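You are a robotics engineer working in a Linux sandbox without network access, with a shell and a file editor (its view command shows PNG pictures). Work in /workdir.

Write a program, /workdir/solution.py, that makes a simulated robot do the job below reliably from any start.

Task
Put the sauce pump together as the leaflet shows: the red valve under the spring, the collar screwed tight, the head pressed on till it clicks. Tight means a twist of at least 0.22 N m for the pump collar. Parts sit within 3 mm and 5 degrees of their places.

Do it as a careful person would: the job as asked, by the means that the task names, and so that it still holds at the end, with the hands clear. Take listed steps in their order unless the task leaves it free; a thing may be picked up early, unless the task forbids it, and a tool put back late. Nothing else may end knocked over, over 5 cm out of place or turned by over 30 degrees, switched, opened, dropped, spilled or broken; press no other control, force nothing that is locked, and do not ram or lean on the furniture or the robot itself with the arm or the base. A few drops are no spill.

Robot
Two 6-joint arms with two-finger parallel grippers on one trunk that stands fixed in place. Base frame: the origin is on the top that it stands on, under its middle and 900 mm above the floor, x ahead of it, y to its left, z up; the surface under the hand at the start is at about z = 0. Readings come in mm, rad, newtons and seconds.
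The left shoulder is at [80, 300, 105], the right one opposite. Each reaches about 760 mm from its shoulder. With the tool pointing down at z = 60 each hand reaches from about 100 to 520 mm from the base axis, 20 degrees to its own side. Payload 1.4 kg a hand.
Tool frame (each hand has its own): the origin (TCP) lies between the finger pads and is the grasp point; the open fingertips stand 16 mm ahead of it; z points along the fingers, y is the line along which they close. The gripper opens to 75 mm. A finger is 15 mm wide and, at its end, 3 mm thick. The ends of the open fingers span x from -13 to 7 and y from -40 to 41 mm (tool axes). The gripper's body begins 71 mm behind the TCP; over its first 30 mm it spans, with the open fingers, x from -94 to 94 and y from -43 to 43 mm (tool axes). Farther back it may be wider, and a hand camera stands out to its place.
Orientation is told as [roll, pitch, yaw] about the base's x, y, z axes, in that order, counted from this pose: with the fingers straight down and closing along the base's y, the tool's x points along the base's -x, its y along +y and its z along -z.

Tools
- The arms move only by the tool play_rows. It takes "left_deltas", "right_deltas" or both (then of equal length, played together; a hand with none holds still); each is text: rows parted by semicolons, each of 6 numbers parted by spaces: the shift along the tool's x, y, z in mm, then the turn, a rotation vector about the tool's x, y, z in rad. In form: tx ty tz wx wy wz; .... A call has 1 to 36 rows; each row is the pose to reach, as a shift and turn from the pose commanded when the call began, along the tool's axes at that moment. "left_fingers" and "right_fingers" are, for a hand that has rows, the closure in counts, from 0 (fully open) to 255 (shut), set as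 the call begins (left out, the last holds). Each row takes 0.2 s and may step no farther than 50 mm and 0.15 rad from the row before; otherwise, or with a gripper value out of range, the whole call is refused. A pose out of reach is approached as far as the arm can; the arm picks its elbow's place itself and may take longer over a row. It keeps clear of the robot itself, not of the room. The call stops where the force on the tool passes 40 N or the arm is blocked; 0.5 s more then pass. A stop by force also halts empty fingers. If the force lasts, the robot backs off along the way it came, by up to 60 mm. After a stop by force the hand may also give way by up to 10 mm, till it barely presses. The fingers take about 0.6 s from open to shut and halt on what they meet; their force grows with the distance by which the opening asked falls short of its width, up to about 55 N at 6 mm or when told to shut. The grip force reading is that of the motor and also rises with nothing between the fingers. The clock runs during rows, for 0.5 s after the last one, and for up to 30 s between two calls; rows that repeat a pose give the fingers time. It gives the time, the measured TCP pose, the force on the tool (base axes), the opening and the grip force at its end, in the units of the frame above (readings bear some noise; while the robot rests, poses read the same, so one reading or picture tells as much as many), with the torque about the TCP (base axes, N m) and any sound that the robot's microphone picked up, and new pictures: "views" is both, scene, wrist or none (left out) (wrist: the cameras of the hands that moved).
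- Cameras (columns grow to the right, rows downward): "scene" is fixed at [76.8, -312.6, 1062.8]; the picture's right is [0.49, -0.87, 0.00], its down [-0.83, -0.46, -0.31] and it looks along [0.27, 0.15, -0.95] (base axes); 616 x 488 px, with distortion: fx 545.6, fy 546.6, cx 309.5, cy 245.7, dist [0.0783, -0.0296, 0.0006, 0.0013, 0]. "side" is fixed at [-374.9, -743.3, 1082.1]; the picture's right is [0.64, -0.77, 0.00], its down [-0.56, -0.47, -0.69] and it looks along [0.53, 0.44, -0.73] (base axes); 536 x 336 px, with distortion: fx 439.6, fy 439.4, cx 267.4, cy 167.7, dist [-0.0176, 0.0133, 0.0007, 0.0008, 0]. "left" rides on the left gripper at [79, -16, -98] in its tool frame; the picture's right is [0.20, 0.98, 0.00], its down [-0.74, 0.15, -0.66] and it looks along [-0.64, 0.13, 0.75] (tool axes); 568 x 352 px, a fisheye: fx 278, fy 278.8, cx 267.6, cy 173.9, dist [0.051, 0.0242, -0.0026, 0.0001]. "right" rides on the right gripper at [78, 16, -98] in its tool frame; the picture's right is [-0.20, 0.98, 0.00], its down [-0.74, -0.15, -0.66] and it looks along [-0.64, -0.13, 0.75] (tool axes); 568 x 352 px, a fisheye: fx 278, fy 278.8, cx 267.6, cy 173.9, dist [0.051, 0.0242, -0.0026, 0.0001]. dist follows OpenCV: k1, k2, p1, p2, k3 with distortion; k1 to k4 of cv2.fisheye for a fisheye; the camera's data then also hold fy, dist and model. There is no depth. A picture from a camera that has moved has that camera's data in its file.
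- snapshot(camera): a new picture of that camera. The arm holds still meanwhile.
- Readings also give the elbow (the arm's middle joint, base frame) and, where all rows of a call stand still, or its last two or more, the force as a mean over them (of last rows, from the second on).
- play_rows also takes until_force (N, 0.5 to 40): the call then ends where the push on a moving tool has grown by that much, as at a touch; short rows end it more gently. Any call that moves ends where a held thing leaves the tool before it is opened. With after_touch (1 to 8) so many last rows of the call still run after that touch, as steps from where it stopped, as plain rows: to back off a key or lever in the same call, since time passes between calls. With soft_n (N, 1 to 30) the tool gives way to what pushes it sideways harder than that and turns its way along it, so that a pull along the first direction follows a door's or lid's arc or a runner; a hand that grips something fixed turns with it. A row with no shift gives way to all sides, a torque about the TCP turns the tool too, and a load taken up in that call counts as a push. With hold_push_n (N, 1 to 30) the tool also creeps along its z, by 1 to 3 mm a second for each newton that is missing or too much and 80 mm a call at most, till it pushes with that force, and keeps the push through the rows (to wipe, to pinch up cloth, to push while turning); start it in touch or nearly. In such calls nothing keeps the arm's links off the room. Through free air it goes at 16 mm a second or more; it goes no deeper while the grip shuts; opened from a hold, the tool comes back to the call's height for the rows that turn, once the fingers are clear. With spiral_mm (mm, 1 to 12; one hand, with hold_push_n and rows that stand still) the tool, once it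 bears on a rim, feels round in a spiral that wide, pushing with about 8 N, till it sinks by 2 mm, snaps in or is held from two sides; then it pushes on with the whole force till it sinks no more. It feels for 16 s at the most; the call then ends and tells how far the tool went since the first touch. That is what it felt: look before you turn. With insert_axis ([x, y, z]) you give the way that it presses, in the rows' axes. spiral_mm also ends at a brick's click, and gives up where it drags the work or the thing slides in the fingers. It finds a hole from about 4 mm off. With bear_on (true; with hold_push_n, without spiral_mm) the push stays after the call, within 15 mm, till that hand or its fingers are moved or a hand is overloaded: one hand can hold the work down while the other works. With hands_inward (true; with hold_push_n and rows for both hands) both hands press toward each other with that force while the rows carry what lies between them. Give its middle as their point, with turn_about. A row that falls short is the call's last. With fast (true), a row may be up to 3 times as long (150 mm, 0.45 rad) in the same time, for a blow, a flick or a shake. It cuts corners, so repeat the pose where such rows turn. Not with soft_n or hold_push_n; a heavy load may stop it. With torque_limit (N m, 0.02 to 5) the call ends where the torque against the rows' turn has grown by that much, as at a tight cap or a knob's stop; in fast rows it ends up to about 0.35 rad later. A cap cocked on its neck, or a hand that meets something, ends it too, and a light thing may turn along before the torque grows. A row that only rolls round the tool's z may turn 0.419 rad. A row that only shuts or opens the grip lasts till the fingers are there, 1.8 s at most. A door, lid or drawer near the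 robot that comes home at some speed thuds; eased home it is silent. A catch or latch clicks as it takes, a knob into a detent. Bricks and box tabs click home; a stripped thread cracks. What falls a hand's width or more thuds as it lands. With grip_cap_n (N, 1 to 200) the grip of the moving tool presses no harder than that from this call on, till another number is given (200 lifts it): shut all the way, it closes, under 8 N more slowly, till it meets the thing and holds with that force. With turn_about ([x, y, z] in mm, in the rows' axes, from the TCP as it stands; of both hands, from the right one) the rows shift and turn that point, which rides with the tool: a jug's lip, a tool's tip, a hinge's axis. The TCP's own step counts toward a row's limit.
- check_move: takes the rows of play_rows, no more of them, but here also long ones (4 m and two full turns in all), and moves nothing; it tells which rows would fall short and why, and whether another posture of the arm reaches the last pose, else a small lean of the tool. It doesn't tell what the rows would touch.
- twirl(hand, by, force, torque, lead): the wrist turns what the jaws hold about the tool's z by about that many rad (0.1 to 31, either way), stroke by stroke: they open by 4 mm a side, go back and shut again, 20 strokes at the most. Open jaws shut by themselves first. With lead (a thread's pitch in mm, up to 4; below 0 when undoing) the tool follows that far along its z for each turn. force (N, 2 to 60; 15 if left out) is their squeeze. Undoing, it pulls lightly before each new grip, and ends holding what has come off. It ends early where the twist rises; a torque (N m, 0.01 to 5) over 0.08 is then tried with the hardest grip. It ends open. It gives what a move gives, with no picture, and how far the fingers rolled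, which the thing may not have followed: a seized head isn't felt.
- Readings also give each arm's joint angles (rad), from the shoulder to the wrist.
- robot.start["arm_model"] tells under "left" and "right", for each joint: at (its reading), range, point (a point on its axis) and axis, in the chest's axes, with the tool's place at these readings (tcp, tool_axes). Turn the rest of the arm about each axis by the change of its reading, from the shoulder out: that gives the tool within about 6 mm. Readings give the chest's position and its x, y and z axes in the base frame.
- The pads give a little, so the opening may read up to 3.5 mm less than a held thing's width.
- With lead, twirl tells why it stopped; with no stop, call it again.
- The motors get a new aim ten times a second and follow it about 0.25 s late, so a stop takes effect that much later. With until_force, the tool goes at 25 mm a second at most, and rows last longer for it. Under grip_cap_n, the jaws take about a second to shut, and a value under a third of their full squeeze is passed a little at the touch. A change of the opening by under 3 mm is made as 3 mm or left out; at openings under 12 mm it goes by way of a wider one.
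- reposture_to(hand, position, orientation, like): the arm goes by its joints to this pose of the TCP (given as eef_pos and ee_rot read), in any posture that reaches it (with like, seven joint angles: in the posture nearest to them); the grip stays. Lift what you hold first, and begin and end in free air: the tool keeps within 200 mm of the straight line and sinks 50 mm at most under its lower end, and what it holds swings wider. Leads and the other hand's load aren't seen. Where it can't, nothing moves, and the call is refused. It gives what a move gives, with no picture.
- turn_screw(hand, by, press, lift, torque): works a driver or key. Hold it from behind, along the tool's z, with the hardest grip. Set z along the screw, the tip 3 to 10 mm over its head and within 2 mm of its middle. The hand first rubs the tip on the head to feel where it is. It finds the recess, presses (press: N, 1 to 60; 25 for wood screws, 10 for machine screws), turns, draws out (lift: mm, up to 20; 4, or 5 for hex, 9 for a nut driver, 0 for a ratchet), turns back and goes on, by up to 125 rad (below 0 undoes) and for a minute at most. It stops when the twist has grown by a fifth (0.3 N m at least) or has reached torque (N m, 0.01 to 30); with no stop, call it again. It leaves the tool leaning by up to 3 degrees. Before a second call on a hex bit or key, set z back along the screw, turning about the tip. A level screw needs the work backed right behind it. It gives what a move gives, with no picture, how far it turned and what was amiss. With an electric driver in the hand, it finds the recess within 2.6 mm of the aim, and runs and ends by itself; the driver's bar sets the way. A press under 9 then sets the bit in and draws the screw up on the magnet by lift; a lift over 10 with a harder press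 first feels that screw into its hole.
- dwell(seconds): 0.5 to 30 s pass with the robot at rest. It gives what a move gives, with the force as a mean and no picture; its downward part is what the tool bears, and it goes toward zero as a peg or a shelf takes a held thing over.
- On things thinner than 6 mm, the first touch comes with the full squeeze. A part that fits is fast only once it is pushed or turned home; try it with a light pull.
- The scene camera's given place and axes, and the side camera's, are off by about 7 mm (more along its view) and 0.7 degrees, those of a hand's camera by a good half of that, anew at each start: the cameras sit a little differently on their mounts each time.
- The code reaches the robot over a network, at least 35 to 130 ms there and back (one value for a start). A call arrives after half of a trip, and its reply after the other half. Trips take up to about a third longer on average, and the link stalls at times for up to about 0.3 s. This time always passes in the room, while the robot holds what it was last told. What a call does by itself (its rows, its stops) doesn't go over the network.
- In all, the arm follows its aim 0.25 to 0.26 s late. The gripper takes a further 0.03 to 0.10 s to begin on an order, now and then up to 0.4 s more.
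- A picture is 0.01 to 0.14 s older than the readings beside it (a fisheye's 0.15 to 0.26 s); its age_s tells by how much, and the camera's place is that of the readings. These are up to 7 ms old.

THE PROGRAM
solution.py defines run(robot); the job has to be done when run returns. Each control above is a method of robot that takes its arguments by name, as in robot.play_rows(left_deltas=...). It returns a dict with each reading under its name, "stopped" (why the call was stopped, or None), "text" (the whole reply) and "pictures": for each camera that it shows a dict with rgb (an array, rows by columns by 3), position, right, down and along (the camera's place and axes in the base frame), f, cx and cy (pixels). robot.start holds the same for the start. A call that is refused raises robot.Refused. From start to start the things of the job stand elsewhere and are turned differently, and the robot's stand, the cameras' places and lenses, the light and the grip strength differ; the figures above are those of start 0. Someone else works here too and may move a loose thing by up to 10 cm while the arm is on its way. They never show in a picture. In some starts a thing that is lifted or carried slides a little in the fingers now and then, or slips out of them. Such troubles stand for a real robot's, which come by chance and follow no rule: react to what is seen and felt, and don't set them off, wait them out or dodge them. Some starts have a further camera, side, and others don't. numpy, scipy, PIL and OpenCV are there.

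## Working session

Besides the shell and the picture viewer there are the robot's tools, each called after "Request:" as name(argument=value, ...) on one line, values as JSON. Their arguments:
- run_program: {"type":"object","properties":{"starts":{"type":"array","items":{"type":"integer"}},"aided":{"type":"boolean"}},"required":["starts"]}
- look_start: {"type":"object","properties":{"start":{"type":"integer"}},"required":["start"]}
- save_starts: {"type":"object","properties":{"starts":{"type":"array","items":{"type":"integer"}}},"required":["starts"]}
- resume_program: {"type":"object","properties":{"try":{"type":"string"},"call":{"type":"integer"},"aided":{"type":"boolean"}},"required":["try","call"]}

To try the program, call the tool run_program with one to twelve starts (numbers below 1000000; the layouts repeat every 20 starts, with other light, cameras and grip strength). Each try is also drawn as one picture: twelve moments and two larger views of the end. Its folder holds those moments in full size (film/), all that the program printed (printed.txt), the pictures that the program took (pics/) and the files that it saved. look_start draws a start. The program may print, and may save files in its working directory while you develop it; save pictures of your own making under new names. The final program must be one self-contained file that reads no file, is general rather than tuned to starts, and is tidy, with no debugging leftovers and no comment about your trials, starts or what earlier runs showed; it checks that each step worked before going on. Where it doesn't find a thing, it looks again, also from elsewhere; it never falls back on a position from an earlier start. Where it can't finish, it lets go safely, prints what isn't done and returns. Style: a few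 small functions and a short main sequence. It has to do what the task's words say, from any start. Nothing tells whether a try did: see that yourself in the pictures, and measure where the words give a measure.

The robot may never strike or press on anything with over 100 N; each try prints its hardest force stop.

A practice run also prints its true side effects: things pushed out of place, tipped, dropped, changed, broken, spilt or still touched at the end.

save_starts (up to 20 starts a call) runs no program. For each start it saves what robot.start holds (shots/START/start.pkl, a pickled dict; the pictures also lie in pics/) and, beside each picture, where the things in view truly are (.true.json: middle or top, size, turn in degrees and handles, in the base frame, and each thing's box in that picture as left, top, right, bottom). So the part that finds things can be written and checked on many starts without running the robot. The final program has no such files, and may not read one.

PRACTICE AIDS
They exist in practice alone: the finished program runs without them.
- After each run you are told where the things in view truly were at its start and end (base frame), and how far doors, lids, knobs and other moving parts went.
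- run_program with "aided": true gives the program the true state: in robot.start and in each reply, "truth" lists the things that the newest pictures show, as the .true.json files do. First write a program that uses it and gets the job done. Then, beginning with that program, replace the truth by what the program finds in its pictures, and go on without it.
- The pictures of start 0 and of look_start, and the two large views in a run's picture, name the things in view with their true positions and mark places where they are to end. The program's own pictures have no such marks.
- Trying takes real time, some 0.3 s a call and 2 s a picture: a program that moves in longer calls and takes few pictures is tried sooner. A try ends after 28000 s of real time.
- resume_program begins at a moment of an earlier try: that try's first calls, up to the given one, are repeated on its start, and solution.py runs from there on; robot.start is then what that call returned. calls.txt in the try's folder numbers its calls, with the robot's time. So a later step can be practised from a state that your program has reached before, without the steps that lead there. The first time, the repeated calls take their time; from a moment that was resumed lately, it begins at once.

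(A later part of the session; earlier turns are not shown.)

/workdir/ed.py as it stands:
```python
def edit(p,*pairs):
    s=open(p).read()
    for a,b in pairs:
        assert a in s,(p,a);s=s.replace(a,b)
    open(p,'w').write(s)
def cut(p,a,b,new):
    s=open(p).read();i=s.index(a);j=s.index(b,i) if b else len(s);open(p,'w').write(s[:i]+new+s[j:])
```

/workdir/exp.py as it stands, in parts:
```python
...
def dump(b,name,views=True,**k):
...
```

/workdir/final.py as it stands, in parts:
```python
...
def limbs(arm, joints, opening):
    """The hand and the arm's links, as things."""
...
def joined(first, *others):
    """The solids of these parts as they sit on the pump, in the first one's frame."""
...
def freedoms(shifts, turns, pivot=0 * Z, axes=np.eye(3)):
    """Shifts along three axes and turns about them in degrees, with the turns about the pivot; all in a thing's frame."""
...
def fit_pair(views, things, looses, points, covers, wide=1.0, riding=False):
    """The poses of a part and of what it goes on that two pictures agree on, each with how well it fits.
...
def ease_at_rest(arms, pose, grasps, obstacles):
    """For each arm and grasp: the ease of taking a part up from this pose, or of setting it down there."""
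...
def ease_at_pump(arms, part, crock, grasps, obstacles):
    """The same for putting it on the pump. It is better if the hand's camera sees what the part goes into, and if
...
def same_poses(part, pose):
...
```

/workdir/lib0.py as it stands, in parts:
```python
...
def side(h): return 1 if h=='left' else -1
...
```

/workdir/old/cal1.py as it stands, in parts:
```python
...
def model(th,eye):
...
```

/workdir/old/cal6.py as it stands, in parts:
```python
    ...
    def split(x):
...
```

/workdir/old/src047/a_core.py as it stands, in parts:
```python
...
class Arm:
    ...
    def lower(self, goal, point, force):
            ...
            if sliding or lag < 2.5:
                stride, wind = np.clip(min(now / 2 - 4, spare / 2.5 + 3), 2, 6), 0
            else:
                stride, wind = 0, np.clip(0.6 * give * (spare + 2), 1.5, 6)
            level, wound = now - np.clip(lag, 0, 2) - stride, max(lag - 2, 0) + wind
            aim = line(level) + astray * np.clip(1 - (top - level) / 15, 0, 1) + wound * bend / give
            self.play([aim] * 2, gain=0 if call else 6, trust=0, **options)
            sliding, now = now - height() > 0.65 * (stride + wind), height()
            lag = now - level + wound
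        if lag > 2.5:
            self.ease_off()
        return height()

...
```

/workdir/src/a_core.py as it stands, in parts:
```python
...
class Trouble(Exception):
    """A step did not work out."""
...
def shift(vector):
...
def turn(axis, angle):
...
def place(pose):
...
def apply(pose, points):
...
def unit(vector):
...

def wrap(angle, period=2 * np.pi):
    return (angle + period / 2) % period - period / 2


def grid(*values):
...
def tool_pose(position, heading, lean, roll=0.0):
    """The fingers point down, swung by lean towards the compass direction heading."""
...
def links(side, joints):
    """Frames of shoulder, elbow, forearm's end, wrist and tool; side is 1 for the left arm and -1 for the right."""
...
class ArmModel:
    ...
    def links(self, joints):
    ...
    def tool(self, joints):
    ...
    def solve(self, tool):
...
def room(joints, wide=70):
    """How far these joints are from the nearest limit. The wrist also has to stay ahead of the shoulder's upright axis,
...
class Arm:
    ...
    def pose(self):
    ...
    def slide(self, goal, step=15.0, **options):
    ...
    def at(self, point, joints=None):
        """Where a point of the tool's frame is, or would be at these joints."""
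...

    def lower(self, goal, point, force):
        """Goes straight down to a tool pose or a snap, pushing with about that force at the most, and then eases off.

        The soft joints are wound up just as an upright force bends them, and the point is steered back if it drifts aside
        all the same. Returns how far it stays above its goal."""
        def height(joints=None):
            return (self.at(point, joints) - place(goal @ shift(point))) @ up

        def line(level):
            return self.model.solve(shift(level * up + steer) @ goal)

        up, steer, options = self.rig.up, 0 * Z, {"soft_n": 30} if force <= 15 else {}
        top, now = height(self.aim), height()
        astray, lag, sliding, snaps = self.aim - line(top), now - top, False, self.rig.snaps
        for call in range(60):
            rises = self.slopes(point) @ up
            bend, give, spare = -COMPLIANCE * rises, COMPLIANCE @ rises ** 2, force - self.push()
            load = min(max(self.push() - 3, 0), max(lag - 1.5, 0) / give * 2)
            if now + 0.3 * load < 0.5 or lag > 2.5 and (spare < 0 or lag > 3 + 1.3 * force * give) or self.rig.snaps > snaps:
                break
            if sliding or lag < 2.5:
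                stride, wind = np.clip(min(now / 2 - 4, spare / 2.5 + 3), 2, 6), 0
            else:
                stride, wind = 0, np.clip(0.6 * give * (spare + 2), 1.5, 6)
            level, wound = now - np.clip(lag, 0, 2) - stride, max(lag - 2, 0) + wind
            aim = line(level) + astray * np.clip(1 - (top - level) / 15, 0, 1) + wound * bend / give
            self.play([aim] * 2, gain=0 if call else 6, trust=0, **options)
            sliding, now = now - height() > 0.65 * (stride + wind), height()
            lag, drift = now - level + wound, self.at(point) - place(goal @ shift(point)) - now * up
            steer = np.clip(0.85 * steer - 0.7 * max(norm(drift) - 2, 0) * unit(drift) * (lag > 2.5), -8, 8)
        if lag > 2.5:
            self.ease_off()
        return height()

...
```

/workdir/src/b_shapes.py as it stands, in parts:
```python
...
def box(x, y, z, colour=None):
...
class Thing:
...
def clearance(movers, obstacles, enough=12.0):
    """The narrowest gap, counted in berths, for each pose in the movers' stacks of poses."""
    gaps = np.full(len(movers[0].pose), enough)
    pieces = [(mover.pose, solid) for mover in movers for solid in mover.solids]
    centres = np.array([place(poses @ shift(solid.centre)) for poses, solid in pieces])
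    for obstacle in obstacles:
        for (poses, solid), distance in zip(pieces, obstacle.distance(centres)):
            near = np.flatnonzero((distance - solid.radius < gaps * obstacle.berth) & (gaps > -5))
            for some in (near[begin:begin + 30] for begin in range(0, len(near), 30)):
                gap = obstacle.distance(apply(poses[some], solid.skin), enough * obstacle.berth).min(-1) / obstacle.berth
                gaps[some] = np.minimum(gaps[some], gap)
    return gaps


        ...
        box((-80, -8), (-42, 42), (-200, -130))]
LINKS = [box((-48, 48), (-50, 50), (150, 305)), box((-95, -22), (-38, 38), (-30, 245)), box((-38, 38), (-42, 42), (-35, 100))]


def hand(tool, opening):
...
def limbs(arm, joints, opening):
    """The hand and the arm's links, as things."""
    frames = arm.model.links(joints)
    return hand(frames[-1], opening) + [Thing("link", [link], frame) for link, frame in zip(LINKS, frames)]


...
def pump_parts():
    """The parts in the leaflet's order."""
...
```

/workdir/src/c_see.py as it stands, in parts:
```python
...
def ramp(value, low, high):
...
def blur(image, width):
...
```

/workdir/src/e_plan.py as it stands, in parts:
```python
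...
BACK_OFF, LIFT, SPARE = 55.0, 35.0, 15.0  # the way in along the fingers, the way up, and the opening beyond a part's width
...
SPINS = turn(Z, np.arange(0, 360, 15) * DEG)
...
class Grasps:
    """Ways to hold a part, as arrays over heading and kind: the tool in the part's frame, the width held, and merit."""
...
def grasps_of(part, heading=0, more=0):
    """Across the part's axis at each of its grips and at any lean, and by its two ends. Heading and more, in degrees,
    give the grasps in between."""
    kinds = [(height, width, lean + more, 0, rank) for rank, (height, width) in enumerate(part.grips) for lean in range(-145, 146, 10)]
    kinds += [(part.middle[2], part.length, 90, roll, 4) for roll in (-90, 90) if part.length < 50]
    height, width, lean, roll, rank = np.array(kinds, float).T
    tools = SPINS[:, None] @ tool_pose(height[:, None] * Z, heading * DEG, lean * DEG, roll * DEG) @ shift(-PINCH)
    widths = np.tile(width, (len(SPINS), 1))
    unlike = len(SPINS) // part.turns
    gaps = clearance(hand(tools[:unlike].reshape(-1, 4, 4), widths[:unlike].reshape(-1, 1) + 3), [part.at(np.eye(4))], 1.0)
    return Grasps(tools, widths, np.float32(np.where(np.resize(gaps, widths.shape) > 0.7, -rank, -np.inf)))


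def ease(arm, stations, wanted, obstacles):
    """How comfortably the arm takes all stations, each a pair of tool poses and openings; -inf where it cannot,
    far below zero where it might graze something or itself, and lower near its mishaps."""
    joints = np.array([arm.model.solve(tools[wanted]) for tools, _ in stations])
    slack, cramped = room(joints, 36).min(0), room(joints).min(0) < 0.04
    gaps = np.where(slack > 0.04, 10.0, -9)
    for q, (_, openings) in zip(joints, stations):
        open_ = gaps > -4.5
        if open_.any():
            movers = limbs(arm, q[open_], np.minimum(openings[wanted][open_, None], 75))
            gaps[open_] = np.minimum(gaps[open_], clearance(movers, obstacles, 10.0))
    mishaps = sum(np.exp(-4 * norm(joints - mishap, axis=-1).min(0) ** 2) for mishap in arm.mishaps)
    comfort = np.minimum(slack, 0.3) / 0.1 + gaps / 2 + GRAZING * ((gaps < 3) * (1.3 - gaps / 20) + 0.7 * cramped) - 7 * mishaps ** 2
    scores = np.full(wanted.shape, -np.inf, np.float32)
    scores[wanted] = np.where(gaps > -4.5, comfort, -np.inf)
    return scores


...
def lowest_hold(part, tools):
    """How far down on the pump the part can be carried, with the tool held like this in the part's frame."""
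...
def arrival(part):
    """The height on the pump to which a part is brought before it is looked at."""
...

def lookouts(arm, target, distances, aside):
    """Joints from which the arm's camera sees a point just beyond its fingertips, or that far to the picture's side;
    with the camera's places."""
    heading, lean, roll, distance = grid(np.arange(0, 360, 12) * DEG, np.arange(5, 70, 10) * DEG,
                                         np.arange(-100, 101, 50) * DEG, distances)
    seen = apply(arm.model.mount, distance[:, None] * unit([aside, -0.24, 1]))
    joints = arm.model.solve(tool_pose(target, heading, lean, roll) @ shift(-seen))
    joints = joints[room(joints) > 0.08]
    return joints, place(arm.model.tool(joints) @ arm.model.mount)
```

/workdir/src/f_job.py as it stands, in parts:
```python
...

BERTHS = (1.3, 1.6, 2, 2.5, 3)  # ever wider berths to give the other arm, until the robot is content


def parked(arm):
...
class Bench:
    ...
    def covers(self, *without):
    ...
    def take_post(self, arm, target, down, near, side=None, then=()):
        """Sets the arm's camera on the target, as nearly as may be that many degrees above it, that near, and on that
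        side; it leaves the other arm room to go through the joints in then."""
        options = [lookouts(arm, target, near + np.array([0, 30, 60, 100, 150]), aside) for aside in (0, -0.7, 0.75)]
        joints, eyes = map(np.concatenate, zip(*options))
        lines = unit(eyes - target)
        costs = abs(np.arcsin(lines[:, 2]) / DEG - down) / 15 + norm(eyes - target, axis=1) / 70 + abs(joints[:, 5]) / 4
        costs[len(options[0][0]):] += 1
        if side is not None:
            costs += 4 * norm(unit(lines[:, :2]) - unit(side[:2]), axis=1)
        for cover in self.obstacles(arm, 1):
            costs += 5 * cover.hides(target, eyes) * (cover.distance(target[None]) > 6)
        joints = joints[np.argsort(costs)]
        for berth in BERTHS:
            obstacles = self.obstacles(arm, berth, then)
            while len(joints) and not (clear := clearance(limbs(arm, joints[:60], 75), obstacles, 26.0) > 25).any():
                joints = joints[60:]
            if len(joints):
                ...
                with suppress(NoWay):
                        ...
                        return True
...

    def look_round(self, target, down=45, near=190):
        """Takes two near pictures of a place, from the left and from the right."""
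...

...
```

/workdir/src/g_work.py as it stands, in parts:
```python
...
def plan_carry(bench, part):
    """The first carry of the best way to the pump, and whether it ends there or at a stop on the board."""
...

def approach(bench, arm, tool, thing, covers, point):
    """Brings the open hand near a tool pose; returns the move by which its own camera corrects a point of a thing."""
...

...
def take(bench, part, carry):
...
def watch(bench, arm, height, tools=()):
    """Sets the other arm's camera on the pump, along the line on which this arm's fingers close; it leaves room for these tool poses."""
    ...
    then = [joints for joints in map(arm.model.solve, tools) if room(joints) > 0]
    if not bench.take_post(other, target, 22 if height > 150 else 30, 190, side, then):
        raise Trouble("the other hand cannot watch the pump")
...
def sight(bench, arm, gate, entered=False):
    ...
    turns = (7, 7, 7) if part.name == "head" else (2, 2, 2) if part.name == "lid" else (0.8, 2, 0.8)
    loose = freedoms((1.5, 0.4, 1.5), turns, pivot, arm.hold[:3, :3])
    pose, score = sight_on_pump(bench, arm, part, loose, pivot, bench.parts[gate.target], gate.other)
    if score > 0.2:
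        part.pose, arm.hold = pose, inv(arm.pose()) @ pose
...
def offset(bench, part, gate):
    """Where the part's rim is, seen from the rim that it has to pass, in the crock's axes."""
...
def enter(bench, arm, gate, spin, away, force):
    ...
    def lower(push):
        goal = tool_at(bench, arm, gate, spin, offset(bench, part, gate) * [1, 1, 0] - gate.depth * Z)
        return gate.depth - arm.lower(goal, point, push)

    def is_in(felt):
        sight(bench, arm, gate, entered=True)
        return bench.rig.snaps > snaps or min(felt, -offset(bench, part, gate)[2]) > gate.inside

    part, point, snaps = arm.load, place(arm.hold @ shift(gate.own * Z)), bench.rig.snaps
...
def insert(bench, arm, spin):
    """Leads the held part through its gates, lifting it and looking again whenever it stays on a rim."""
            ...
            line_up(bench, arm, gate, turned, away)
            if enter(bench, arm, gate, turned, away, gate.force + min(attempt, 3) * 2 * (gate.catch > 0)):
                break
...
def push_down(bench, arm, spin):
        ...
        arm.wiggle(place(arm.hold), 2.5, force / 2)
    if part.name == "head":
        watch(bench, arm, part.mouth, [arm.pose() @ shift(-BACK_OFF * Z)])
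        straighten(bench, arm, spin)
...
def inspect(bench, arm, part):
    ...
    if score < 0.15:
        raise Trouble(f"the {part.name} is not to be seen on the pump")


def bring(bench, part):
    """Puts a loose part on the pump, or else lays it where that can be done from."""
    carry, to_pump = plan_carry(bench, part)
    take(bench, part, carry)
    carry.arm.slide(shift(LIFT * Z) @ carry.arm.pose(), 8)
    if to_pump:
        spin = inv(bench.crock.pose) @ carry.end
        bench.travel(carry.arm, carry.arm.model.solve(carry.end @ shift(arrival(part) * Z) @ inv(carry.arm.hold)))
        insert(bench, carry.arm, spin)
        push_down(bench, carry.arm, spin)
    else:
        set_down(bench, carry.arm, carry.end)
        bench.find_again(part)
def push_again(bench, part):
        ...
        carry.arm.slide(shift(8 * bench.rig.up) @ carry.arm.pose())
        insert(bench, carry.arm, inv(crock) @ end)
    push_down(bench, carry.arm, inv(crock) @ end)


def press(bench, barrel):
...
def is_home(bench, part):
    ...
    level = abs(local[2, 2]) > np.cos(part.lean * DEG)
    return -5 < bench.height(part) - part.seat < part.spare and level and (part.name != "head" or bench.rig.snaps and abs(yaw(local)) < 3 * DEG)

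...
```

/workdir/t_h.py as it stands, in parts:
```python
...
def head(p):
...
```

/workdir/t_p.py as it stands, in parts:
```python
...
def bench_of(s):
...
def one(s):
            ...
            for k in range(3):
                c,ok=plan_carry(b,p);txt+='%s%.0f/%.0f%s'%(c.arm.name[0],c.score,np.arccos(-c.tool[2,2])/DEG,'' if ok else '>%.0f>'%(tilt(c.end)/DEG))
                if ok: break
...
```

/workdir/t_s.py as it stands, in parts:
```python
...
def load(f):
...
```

```bash
cd /workdir; grep -n "^def " src/c_see.py; sed -n '/^def freedoms/,/^def ways_to_lie/p' src/c_see.py | cut -c1-220 | head -130
```

```text
19:def ramp(value, low, high):
23:def blur(image, width):
28:def brightness(view):
33:def likeness(view, colour):
50:def shown(view, points, covers):
74:def edge_signs(view, colour, pixels, normals, offsets):
85:def find_edges(view, thing, covers, offsets):
97:def fit(views, thing, freedoms, covers, scales=(1, 0.3), slack=0.6):
128:def freedoms(shifts, turns, pivot=0 * Z, axes=np.eye(3)):
135:def glimpse(view, thing, point, covers, reach=3.0, sway=0.0):
145:def outline_errors(view, thing, covers, spread):
154:def fit_pair(views, things, looses, points, covers, wide=1.0, riding=False):
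182:def find_board(scene):
193:def past_rim(board, points):
198:def resting(part, pose, board):
204:def vacant(points, board, covers):
209:def likely_places(views, part, board, margin, covers):
228:def best_views(views, point, covers, count):
233:def ways_to_lie(part, point, board):
246:def refit(views, part, pose, board, covers, reach=4.0):
260:def find(views, part, board, margin, covers):
276:def find_near(views, part, poses, covers):
283:def best_first(fits):
287:def label_shares(views, crock, covers):
def freedoms(shifts, turns, pivot=0 * Z, axes=np.eye(3)):
    """Shifts along three axes and turns about them in degrees, with the turns about the pivot; all in a thing's frame."""
    turned = np.array(turns)[:, None] * DEG * axes
    rows = np.block([[np.array(shifts)[:, None] * axes, 0 * axes], [np.cross(pivot, turned), turned]])
    return rows[rows.any(1)]


def glimpse(view, thing, point, covers, reach=3.0, sway=0.0):
    """The pose of a thing as this one picture shows it, and how well it fits; it may sway about a point of its own."""
    ray = unit(place(thing.pose @ shift(point)) - place(view.pose))
    across = unit(np.cross(Z, ray))
    axes = np.array([across, np.cross(ray, across), ray]) @ thing.pose[:3, :3]
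    square, sways = thing.name in ("crock", "lid"), np.where(Z + (thing.name == "head"), sway, 0)
    loose = np.vstack([freedoms((reach, reach, 1 + square), sways, point, axes), freedoms(0 * Z, 1.5 * square * Z, point)])
    return fit([view], thing, loose, covers, (1, 0.4, 0.15), 0.2)


def outline_errors(view, thing, covers, spread):
    """Finds a thing's outline within about spread mm; returns its errors, in spreads, as a function of its and the camera's pose."""
    reach = max(1.5, spread * view.picture["f"] / norm(place(thing.pose) - place(view.pose)))
    offsets = np.arange(-2 * reach - 2, 2 * reach + 2.1, 0.5)
    edges = find_edges(view, thing, covers, offsets)
    found, strength = strongest_step(edges.signs, offsets, reach)
    return lambda pose, camera: ramp(strength, 0.1, 0.5) / reach * (edges.moves(view, pose, camera) - found)


def fit_pair(views, things, looses, points, covers, wide=1.0, riding=False):
    """The poses of a part and of what it goes on that two pictures agree on, each with how well it fits.

    The looses are their freedoms, and the points lie where they matter. If riding, the part follows the other thing."""
    def state(x):
        own, other, camera = (from_row(some @ loose) for some, loose in zip(np.split(x, cuts), looses))
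        poses = [things[0].pose @ own, things[1].pose @ other]
        poses[0] = poses[1] @ inv(things[1].pose) @ poses[0] if riding else poses[0]
        return poses, [views[0].pose, second @ camera]

    def residuals(x):
        poses, cameras = state(x)
        return 0.4 * np.concatenate([errors(poses[j], cameras[k]) for (k, j), errors in outlines.items()])

    looses = [*looses, freedoms((2.5, 2.5, 2.5), (0.3, 0.3, 0.3), 170 * Z)]
    cuts, second, outlines = np.cumsum([len(loose) for loose in looses[:2]]), views[1].pose, {}
    x, scores = np.zeros(sum(map(len, looses))), np.zeros((2, 2))
    for reach, (k, j) in itertools.product((wide, 0.4), ((0, 1), (1, 1), (0, 0), (1, 0))):
        poses, cameras = state(x)
        views[1].move_to(cameras[1])
        around, sway = covers + [things[1 - j].at(poses[1 - j])], abs(looses[j][:, 3:]).max() / DEG
        seen, scores[k, j] = glimpse(views[k], things[j].at(poses[j]), points[j], around, reach * (1.5 + 1.5 * j), reach * sway)
        outlines[k, j] = outline_errors(views[k], things[j].at(seen), around, 0.7)
        x = robust_step(residuals, x)
    views[1].move_to(second)
    return [*zip(state(x)[0], scores.mean(0))]


def find_board(scene):
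    points = np.transpose(grid(np.arange(50, 650, 5), np.arange(-650, 650, 5), [BOARD_TOP]))
    blue = np.nan_to_num(sample(likeness(scene, "blue"), scene.project(points))).reshape(120, -1)
    middle = points[cv2.blur(blue, (124, 52), borderType=cv2.BORDER_CONSTANT).argmax()]
    board = Thing("board", BOARD, shift(middle * [1, 1, 0]))
    pose, score = fit([scene], board, freedoms((25, 25, 15), (0, 0, 3)), [])
    if score < 0.15:
        raise Trouble("the board is not in sight")
    return board.at(shift(-pose[2, 3] * Z) @ pose)


def past_rim(board, points):
    """How far beyond the board's rim the points are, seen from above."""
    return board.solids[0].distance(apply(inv(board.pose), points) * [1, 1, 0] + 6 * Z, 30)


def resting(part, pose, board):
    """The pose, raised or lowered until the part just lies on the board or beside it."""
    points, up = apply(pose, np.vstack([solid.skin for solid in part.solids])), board.pose[:3, 2]
    return shift((BOARD_TOP * (past_rim(board, points) < 0) - (points - place(board.pose)) @ up).max() * up) @ pose


def vacant(points, board, covers):
    """Whether there is room for a part at these points."""
    return np.min([cover.distance(points) for cover in covers + [Thing("behind", BEHIND, board.pose @ shift(-8 * X))]], axis=0) > 4


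def likely_places(views, part, board, margin, covers):
    """Where over the board, or within a margin of it, the pictures agree on the part's colour; the best first."""
    body, step, votes = part.solids[0], 4, []
    size = np.ptp(body.corners, axis=0)
    xs, ys = (np.arange(-half, half, step) for half in board.solids[0].corners.max(0)[:2] + margin)
    flat = apply(board.pose, np.transpose(grid(xs, ys, [0])))
    for height in np.linspace(size.min() / 2, BOARD_TOP + body.centre[2], 3):
        points = flat + height * Z
        seen = np.array([shown(view, points, covers) / norm(points - place(view.pose), axis=1) for view in views])
        likes = np.nan_to_num([sample(likeness(view, body.colour), view.project(points)) for view in views])
        share = ((seen * likes).sum(0) / (seen.sum(0) + 0.002)).reshape(-1, len(ys))
        votes.append(blur(share ** 2, size[0] / 5 / step) - 0.7 * blur(share ** 2, size[0] / step))
    votes = np.max(votes, axis=0)
    peaks = ((votes == cv2.dilate(votes, np.ones((int(size[0] / step) | 1,) * 2))) & (votes > 0.02)).ravel()
    peaks[peaks] = vacant(flat[peaks] + (BOARD_TOP + 7) * Z, board, covers)
    order = np.argsort(-votes.ravel()[peaks])
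    return flat[peaks][order], votes.ravel()[peaks][order]


def best_views(views, point, covers, count):
    seeing = [view for view in views if shown(view, point[None], covers)[0]]
    return sorted(seeing, key=lambda view: norm(place(view.pose) - point) / view.picture["f"])[:count]


def ways_to_lie(part, point, board):
```

```bash
cd /workdir; cat t_att.py | cut -c1-200 | head -30; python t_att.py plunger | cut -c1-150 | tail -50
```

```text
# all attempts at the barrel's mouth: grip height, force, drift, outcome, true tilt before/after
import re,glob,sys,numpy as np
name=sys.argv[1]
for d in sorted(glob.glob('runs/04[5-9]_*')+glob.glob('runs/05*_*')):
    T=open(d+'/log.txt').read();m=re.search(r'MOUNT %s(.*?)(MOUNT|$)'%name,T,re.S)
    if not m: continue
    out=[];pre=None;low=[];h=None
    for l in m[1].split('\n'):
        if (p:=re.search(r'plan \w+ True \w+ score \S+ lean (\d+) h (\d+)',l)): out.append('[l%s h%s]'%(p[1],p[2]))
        if (p:=re.search(r'watch d(\d+) down (-?\d+)',l)) and out and out[-1][0]=='[': out.append('w%s/%s'%(p[1],p[2]))
        if (p:=re.search(r'sight \w+ (\S+).*? at \[(.*?)\] t([\d.]+).*?TRUE \[(.*?)\] t(\d+)',l)):
            cur=(np.array(p[2].split(),float),int(p[5]))
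            if not low: pre=cur
        if (p:=re.search(r'lower f(\d+) left (\S+) maxF (\d+).*off \[(.*?)\]',l)): low.append((int(p[3]),np.hypot(*np.array(p[4].split(),float))))
        if 'ENTER' in l and low:
            out.append('%s F%d d%.0f o%.0f t%d>%d'%('OK' if 'True' in l else 'x',max(a for a,_ in low),low[-1][1],np.hypot(*cur[0][:2]),pre[1],cur[1]));low=[]
        if 'BRING' in l or 'PUSH_AGAIN' in l: 
            if low: out.append('dn F%d d%.0f'%low[-1])
            low=[]
    if low: out.append('dn F%d d%.0f'%low[-1])
    print(d[14:],' | '.join(out))
143 [l25 h58] | w191/31 | OK F20 d1 o2 t0>0 | dn F38 d2
144 [l35 h58] | w189/32 | OK F22 d1 o2 t2>1 | dn F38 d1
147 [l35 h58] | w192/31 | OK F19 d1 o2 t0>1 | dn F34 d2
148 [l25 h58] | w252/20 | OK F19 d1 o1 t0>1 | dn F33 d3
149 [l25 h58] | w190/30 | OK F26 d3 o2 t1>2 | dn F36 d2
153 [l35 h58] | w191/34 | x F29 d3 o5 t0>1 | OK F22 d2 o2 t1>1 | dn F35 d2
156 [l25 h58] | w251/31 | OK F28 d2 o2 t1>1 | dn F34 d2
160 [l25 h58] | w287/28 | OK F21 d3 o2 t1>1 | dn F34 d2
161 [l25 h58] | w243/31 | OK F21 d1 o1 t1>1 | dn F34 d1
162 [l25 h58] | w219/29 | OK F20 d2 o1 t1>0 | dn F35 d1
165 [l35 h58] | w252/33 | x F31 d3 o2 t1>0 | OK F26 d3 o2 t1>2 | dn F36 d4
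171 dn F10 d1 | [l55 h58] | w221/32 | OK F1 d1 o2 t1>1 | dn F1 d4
174 [l25 h58] | w220/31 | OK F21 d1 o1 t1>0 | dn F36 d2
175 [l35 h58] | w249/32 | OK F19 d1 o1 t1>1 | dn F36 d2
177 [l35 h58] | w288/27 | OK F23 d2 o1 t1>1 | dn F35 d4
178 [l25 h58] | w221/28 | OK F22 d1 o1 t1>1 | dn F36 d1
183 [l25 h58] | w249/32 | OK F22 d1 o1 t1>1 | dn F33 d0
186 [l25 h58] | w249/19 | OK F20 d1 o1 t1>0 | dn F34 d2
187 [l35 h58] | w291/28 | x F29 d13 o15 t1>1 | OK F21 d3 o1 t0>0 | dn F34 d3
188 [l25 h58] | w250/33 | OK F21 d1 o1 t0>1 | dn F36 d0
189 [l25 h58] | w219/30 | OK F23 d1 o2 t1>2 | dn F39 d2
190 [l25 h58] | w219/30 | OK F22 d2 o1 t1>1 | dn F34 d2
193 [l25 h58] | w247/32 | OK F20 d1 o1 t0>1 | dn F35 d1
196 [l25 h58] | w222/31 | OK F22 d1 o1 t1>2 | dn F37 d1
200 [l35 h58] | w220/31 | x F31 d7 o9 t1>3 | OK F25 d2 o2 t1>2 | dn F35 d3
201 [l25 h58] | w286/28 | OK F23 d2 o1 t1>2 | dn F35 d2
202 [l25 h58] | w285/29 | OK F22 d2 o0 t1>2 | dn F22 d2
204 [l35 h58] | w250/33 | OK F21 d1 o1 t1>0 | dn F37 d3
205 [l35 h58] | w253/33 | OK F22 d2 o2 t2>1 | dn F38 d2
209 [l25 h58] | w250/31 | OK F28 d4 o2 t1>1 | dn F36 d1
211 [l25 h58] | w291/27 | OK F21 d1 o1 t1>1 | dn F34 d3
214 [l25 h58] | w288/29 | OK F23 d1 o2 t1>1 | dn F33 d3
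217 [l35 h58] | w292/32 | OK F24 d2 o0 t0>2 | dn F33 d5
```

```bash
cd /workdir; cat > p1.py <<'E'
from ed import *
# lower: feed-forward of the flex, abort on drift
edit('src/a_core.py',
('''    def lower(self, goal, point, force):
        """Goes straight down to a tool pose or a snap, pushing with about that force at the most, and then eases off.

        The soft joints are wound up just as an upright force bends them, and the point is steered back if it drifts aside
        all the same. Returns how far it stays above its goal."""''',
'''    def lower(self, goal, point, force, stray=np.inf):
        """Goes straight down to a tool pose or a snap, pushing with about that force at the most, and then eases off.

        The soft joints are wound up just as an upright force bends them, and the point is steered back if it drifts aside
        all the same; it gives up where that is by more than stray. Returns how far it stays above its goal."""'''),
('''shift(level * up + steer) @ goal)

        up, steer, options = self.rig.up, 0 * Z, {"soft_n": 30} if force <= 15 else {}
''','''shift(level * up + steer + flex) @ goal)

        up, steer, flex, options = self.rig.up, 0 * Z, 0 * Z, {"soft_n": 30} if force <= 15 else {}
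        inward = unit((place(self.model.links(self.aim)[0]) - place(goal)) * [1, 1, 0])
'''),
('''            if now + 0.3 * load < 0.5 or lag > 2.5 and (spare < 0 or lag > 3 + 1.3 * force * give) or self.rig.snaps > snaps:
                break
''','''            flex = (0.065 * load + 1.6 * ramp(load, 13, 22)) * inward  # the readings move this far as the links bend
            drift = self.at(point) - place(goal @ shift(point)) - now * up - flex
            stuck = lag > 2.5 and (spare < 0 or lag > 3 + 1.3 * force * give)
            if now + 0.3 * load < 0.5 or stuck or load > 4 and norm(drift) > stray or self.rig.snaps > snaps:
                break
            steer = np.clip(0.85 * steer - 0.7 * max(norm(drift) - 2, 0) * unit(drift) * (lag > 2.5 and call > 0), -8, 8)
'''),
('''            lag, drift = now - level + wound, self.at(point) - place(goal @ shift(point)) - now * up
            steer = np.clip(0.85 * steer - 0.7 * max(norm(drift) - 2, 0) * unit(drift) * (lag > 2.5), -8, 8)
        if lag > 2.5:
''','''            lag = now - level + wound
        if lag > 2.5 or load > 4:
'''),
('''def wrap(angle''','''def ramp(value, low, high):
    return np.clip((value - low) / (high - low), 0, 1)


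def wrap(angle'''))
cut('src/c_see.py','def ramp(','def blur(','')
edit('src/b_shapes.py',
('''    pieces = [(mover.pose, solid) for mover in movers for solid in mover.solids]
    centres = np.array([place(poses @ shift(solid.centre)) for poses, solid in pieces])
    for obstacle in obstacles:
        for (poses, solid), distance in zip(pieces, obstacle.distance(centres)):
            near = np.flatnonzero((distance - solid.radius < gaps * obstacle.berth) & (gaps > -5))
            for some in (near[begin:begin + 30] for begin in range(0, len(near), 30)):
                gap = obstacle.distance(apply(poses[some], solid.skin), enough * obstacle.berth).min(-1) / obstacle.berth
''','''    pieces = [(mover, solid) for mover in movers for solid in mover.solids]
    centres = np.array([place(mover.pose @ shift(solid.centre)) for mover, solid in pieces])
    for obstacle in obstacles:
        for (mover, solid), distance in zip(pieces, obstacle.distance(centres)):
            berth, attached = obstacle.berth * mover.berth, (mover.name, obstacle.name) == ("shoulder", "feet")
            near = np.flatnonzero((distance - solid.radius < gaps * berth) & (gaps > -5) & (not attached))
            for some in (near[begin:begin + 30] for begin in range(0, len(near), 30)):
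                gap = obstacle.distance(apply(mover.pose[some], solid.skin), enough * berth).min(-1) / berth
'''),
('''box((-38, 38), (-42, 42), (-35, 100))]
''','''box((-38, 38), (-42, 42), (-35, 100))]
SHOULDER = box((-50, 50), (-42, 42), (10, 150))
'''),
('''    return hand(frames[-1], opening) + [Thing("link", [link], frame) for link, frame in zip(LINKS, frames)]
''','''    return [*hand(frames[-1], opening), *(Thing("link", [link], frame) for link, frame in zip(LINKS, frames)),
            Thing("shoulder", [SHOULDER], frames[0], 0.3)]
'''))
edit('src/e_plan.py',
('''    unlike = len(SPINS) // part.turns
    gaps = clearance(hand(tools[:unlike].reshape(-1, 4, 4), widths[:unlike].reshape(-1, 1) + 3), [part.at(np.eye(4))], 1.0)
''','''    unlike, coming = len(SPINS) // part.turns, ((0, 3), (3, 8), (6, 12), (10, SPARE), (16, SPARE))
    gaps = np.min([clearance(hand(tools[:unlike].reshape(-1, 4, 4) @ shift(-back * Z), widths[:unlike].reshape(-1, 1) + spare),
                             [part.at(np.eye(4))], 1.0) for back, spare in coming], axis=0)
'''))
E
cp -r src old/src048b; python -c "
from dev import *
pickle.dump({n:np.isfinite(grasps_of(p).merits) for n,p in pump_parts().items() if p.grips},open('/tmp/g0.pkl','wb'))"; python p1.py; sed -n 15,24p src/c_see.py; cat > v.py <<'E'
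from dev import *
G=pickle.load(open('/tmp/g0.pkl','rb'))
for n,p in pump_parts().items():
    if p.grips: ok=np.isfinite(grasps_of(p).merits);print(n,G[n].sum(),ok.sum(),[(k//30,(k%30)*10-145) for k in np.flatnonzero(G[n][0]&~ok[0])])
for k in range(13): print('%4d'%(k*15),''.join('#' if x else '.' for x in ok[k,:30]),''.join('#' if x else '.' for x in ok[k,30:60]),ok[k,60:])
E
python v.py | sed 's/np.int64//g'
```

```text
    "steel": (ANY, ANY, ANY)}
STEPS = {"coil": 0.6, "hole": 0.12}  # these are told by a fall of their likeness across the edge


def blur(image, width):
    return cv2.GaussianBlur(image.astype(np.float32), (0, 0), width)


@lru_cache(maxsize=9)
def brightness(view):
lid 640 636 [((1), (95))]
barrel 2472 2472 []
valve 2208 2208 []
spring 1488 1488 []
plunger 1296 1296 []
collar 2208 2208 []
first ring 2208 2208 []
second ring 2208 2208 []
head 774 735 [((0), (-95)), ((1), (-85))]
   0 ###...######################## ####...####################### [ True  True]
  15 ####.......################### ####....#.#################### [ True  True]
  30 ####.........################# ####........################## [ True  True]
  45 ###...........################ ##...........################# [ True  True]
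  60 .................##....####... ...............#.....####..... [ True  True]
  75 ...........................#.. .......................#...... [ True  True]
  90 .............................. ...................##......... [ True  True]
 105 ......##...................... ..........#................... [ True  True]
 120 ....###......##............... #.....####.....##............. [ True  True]
 135 ####################.......... #####################......... [ True  True]
 150 ######################........ ######################........ [ True  True]
 165 #######################......# #######################....... [ True False]
 180 ######################....#### #######################..##### [False False]
```

```bash
cd /workdir; cat > p1.py <<'E'
from ed import *
cut('src/e_plan.py','    unlike, coming =','def ease(','''    unlike, spout = len(SPINS) // part.turns, abs(tools[..., 0, 1]) * (part.name == "head")  # how near it is to a finger
    gaps = clearance(hand(tools[:unlike].reshape(-1, 4, 4), widths[:unlike].reshape(-1, 1) + 3), [part.at(np.eye(4))], 1.0)
    free = (np.resize(gaps, widths.shape) > 0.7) & (spout < 0.75)
    return Grasps(tools, widths, np.float32(np.where(free, -rank - 3 * spout ** 2, -np.inf)))


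''')
edit('src/e_plan.py',
('''def lookouts(arm, target, distances, aside):
    """Joints from which the arm's camera sees a point just beyond its fingertips, or that far to the picture's side;
    with the camera's places."""
    heading, lean, roll, distance = grid(np.arange(0, 360, 12) * DEG, np.arange(5, 70, 10) * DEG,
                                         np.arange(-100, 101, 50) * DEG, distances)
    seen = apply(arm.model.mount, distance[:, None] * unit([aside, -0.24, 1]))
    joints = arm.model.solve(tool_pose(target, heading, lean, roll) @ shift(-seen))
    joints = joints[room(joints) > 0.08]
    return joints, place(arm.model.tool(joints) @ arm.model.mount)
''','''def lookouts(arm, target, near):
    """Joints from which the arm's camera sees a point just beyond its fingertips or to the picture's side, from that
    near or farther; with whether it is to the side."""
    aside, heading, lean, roll, farther = grid([0, -0.7, 0.75], np.arange(0, 360, 12) * DEG, np.arange(5, 70, 10) * DEG,
                                               np.arange(-100, 101, 50) * DEG, [0, 30, 60, 100, 150])
    seen = apply(arm.model.mount, (near + farther[:, None]) * unit(np.outer(aside, X) + [0, -0.24, 1]))
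    joints = arm.model.solve(tool_pose(target, heading, lean, roll) @ shift(-seen))
    possible = room(joints) > 0.08
    return joints[possible], aside[possible] != 0
'''))
edit('src/f_job.py',
('''        options = [lookouts(arm, target, near + np.array([0, 30, 60, 100, 150]), aside) for aside in (0, -0.7, 0.75)]
        joints, eyes = map(np.concatenate, zip(*options))
        lines = unit(eyes - target)
        costs = abs(np.arcsin(lines[:, 2]) / DEG - down) / 15 + norm(eyes - target, axis=1) / 70 + abs(joints[:, 5]) / 4
        costs[len(options[0][0]):] += 1
''','''        joints, aside = lookouts(arm, target, near)
        eyes = place(arm.model.tool(joints) @ arm.model.mount)
        lines = unit(eyes - target)
        costs = abs(np.arcsin(lines[:, 2]) / DEG - down) / 15 + norm(eyes - target, axis=1) / 70 + abs(joints[:, 5]) / 4 + aside
'''),
('''    def look_round(self''','''    def can_watch(self, arm, tools):
        """Whether the other arm has room to look at the pump while this one takes these tool poses."""
        other, pieces = self.rig.other(arm), [piece for tool in tools for piece in limbs(arm, arm.model.solve(tool), 40)]
        joints, _ = lookouts(other, place(self.crock.pose @ shift(BARREL_TOP * Z)), NEAR)
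        obstacles = self.things(pump=1.0) + [replace(piece, berth=BERTHS[0]) for piece in pieces]
        return any((clearance(limbs(other, some, 75), obstacles, 29.0) > 28).any() for some in np.array_split(joints, 8) if len(some))

    def look_round(self'''),
('def look_round(self, target, down=45, near=190)','def look_round(self, target, down, near=NEAR)'),
('''until the robot is content
''','''until the robot is content
NEAR = 190  # how near a hand's camera is brought to what it looks at
'''))
edit('src/g_work.py',
('''def approach(bench''','''def plan_watched(bench, part):
    """The same, so that the other hand can watch the part go in."""
    for _ in range(12):
        carry, to_pump = plan_carry(bench, part)
        high, low = (carry.end @ shift(height * Z) @ carry.tool for height in (arrival(part), lowest_hold(part, carry.tool) - 20))
        if not to_pump or bench.can_watch(carry.arm, [high, low, low @ shift(-BACK_OFF * Z)]):
            break
        carry.arm.mishaps += 2 * [carry.arm.model.solve(high)]
    return carry, to_pump


def approach(bench'''),
('''    carry, to_pump = plan_carry(bench, part)
    take(''','''    carry, to_pump = plan_watched(bench, part)
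    take('''),
('22 if height > 150 else 30, 190, side','22 if height > 150 else 37 if height == BARREL_TOP else 30, NEAR, side'),
('''    loose = freedoms((1.5, 0.4, 1.5), turns, pivot, arm.hold[:3, :3])
''','''    loose = freedoms((1.5, 0.4, 1.5), turns, pivot, arm.hold[:3, :3])
    loose[:, 5] *= 0.1 if part.name == "head" else 1  # the spout's direction hardly shows from here
'''),
('''arm.lower(goal, point, push)''','''arm.lower(goal, point, push, 4.5)'''),
('''        return bench.rig.snaps > snaps or min(felt, -offset(bench, part, gate)[2]) > gate.inside
''','''        seen = offset(bench, part, gate)
        return bench.rig.snaps > snaps or min(felt, -seen[2]) > gate.inside and norm(seen[:2]) < (5 if part.peg else 9)
'''),
('gate.force + min(attempt, 3) * 2 * (gate.catch > 0)','gate.force + attempt // 2 * 2 * (gate.catch > 0)'),
('''    if part.name == "head":
        watch(''','''    if part.peg and norm(place(inv(bench.crock.pose) @ part.pose)[:2]) > 9:
        raise Trouble(f"the {part.name} has gone astray")
    if part.name == "head":
        watch('''),
('''        raise Trouble(f"the {part.name} is not to be seen on the pump")
''','''        raise Trouble(f"the {part.name} is not to be seen on the pump")
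    if part.name == "head":
        find_spout(bench, part)


def find_spout(bench, head):
    """Finds from above, by the lid's edges, where the spout points."""
    lid, collar, views = bench.parts["lid"], bench.parts["collar"], bench.look_round(place(head.pose), 58, 200)
    if len(views) == 2:
        things = [head, Thing("lid", joined(lid, collar), lid.pose)]
        looses = [freedoms((1.5, 1.5, 1), (0.7, 0.7, 6)), freedoms((3, 3, 2), (0.5, 0.5, 2))]
        (pose, score), (seen, sure) = fit_pair(views, things, looses, [15 * Z, 10 * Z], bench.covers(head, lid, collar), riding=True)
        if min(score, sure) > 0.2:
            head.pose = head.pose @ turn(Z, yaw(inv(seen) @ pose) - yaw(inv(lid.pose) @ head.pose))
'''),
('''        insert(bench, carry.arm, inv(crock) @ end)
''','''        insert(bench, carry.arm, inv(crock) @ end)
    elif part.name == "head":
        carry.arm.slide(shift(place(part.pose - end)) @ end @ inv(carry.arm.hold))
'''),
('abs(yaw(local)) < 3 * DEG','abs(yaw(local)) < 2.5 * DEG'))
E
python p1.py; grep -n "look_round(" src/*.py | cut -c1-160; sed -i 's/c,ok=plan_carry(b,p)/c,ok=plan_watched(b,p)/; s/t0=time.process_time();txt=.../t0=time.process_time();txt="";[a.mishaps.clear() for a in b.arms]\n/' t_p.py; sed -n 24,30p t_p.py | cut -c1-150; time python t_p.py "range(20,40)" | cut -c1-250
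```

```text
src/f_job.py:94:    def look_round(self, target, down, near=NEAR):
src/f_job.py:151:                self.look_round(place(pose @ shift(part.middle)), 55 - 6 * attempt)
src/f_job.py:186:        self.look_round(place(part.pose @ shift(part.middle)), 55)
src/f_job.py:228:        views = self.look_round(place(lid.pose), 30, 210)
src/g_work.py:256:    lid, collar, views = bench.parts["lid"], bench.parts["collar"], bench.look_round(place(head.pose), 58, 200)
    b,bad=bench_of(s);out=[]
    for p in list(b.parts.values())[1:]:
        t0=time.process_time();txt=''
        try:
            for k in range(3):
                c,ok=plan_watched(b,p);txt+='%s%.0f/%.0f%s'%(c.arm.name[0],c.score,np.arccos(-c.tool[2,2])/DEG,'' if ok else '>%.0f>'%(tilt(c.end)/DEG
                if ok: break
Still running in the background as job /tmp/bash_jobs.1000/1fcc04d14336 (pid 9856).
```

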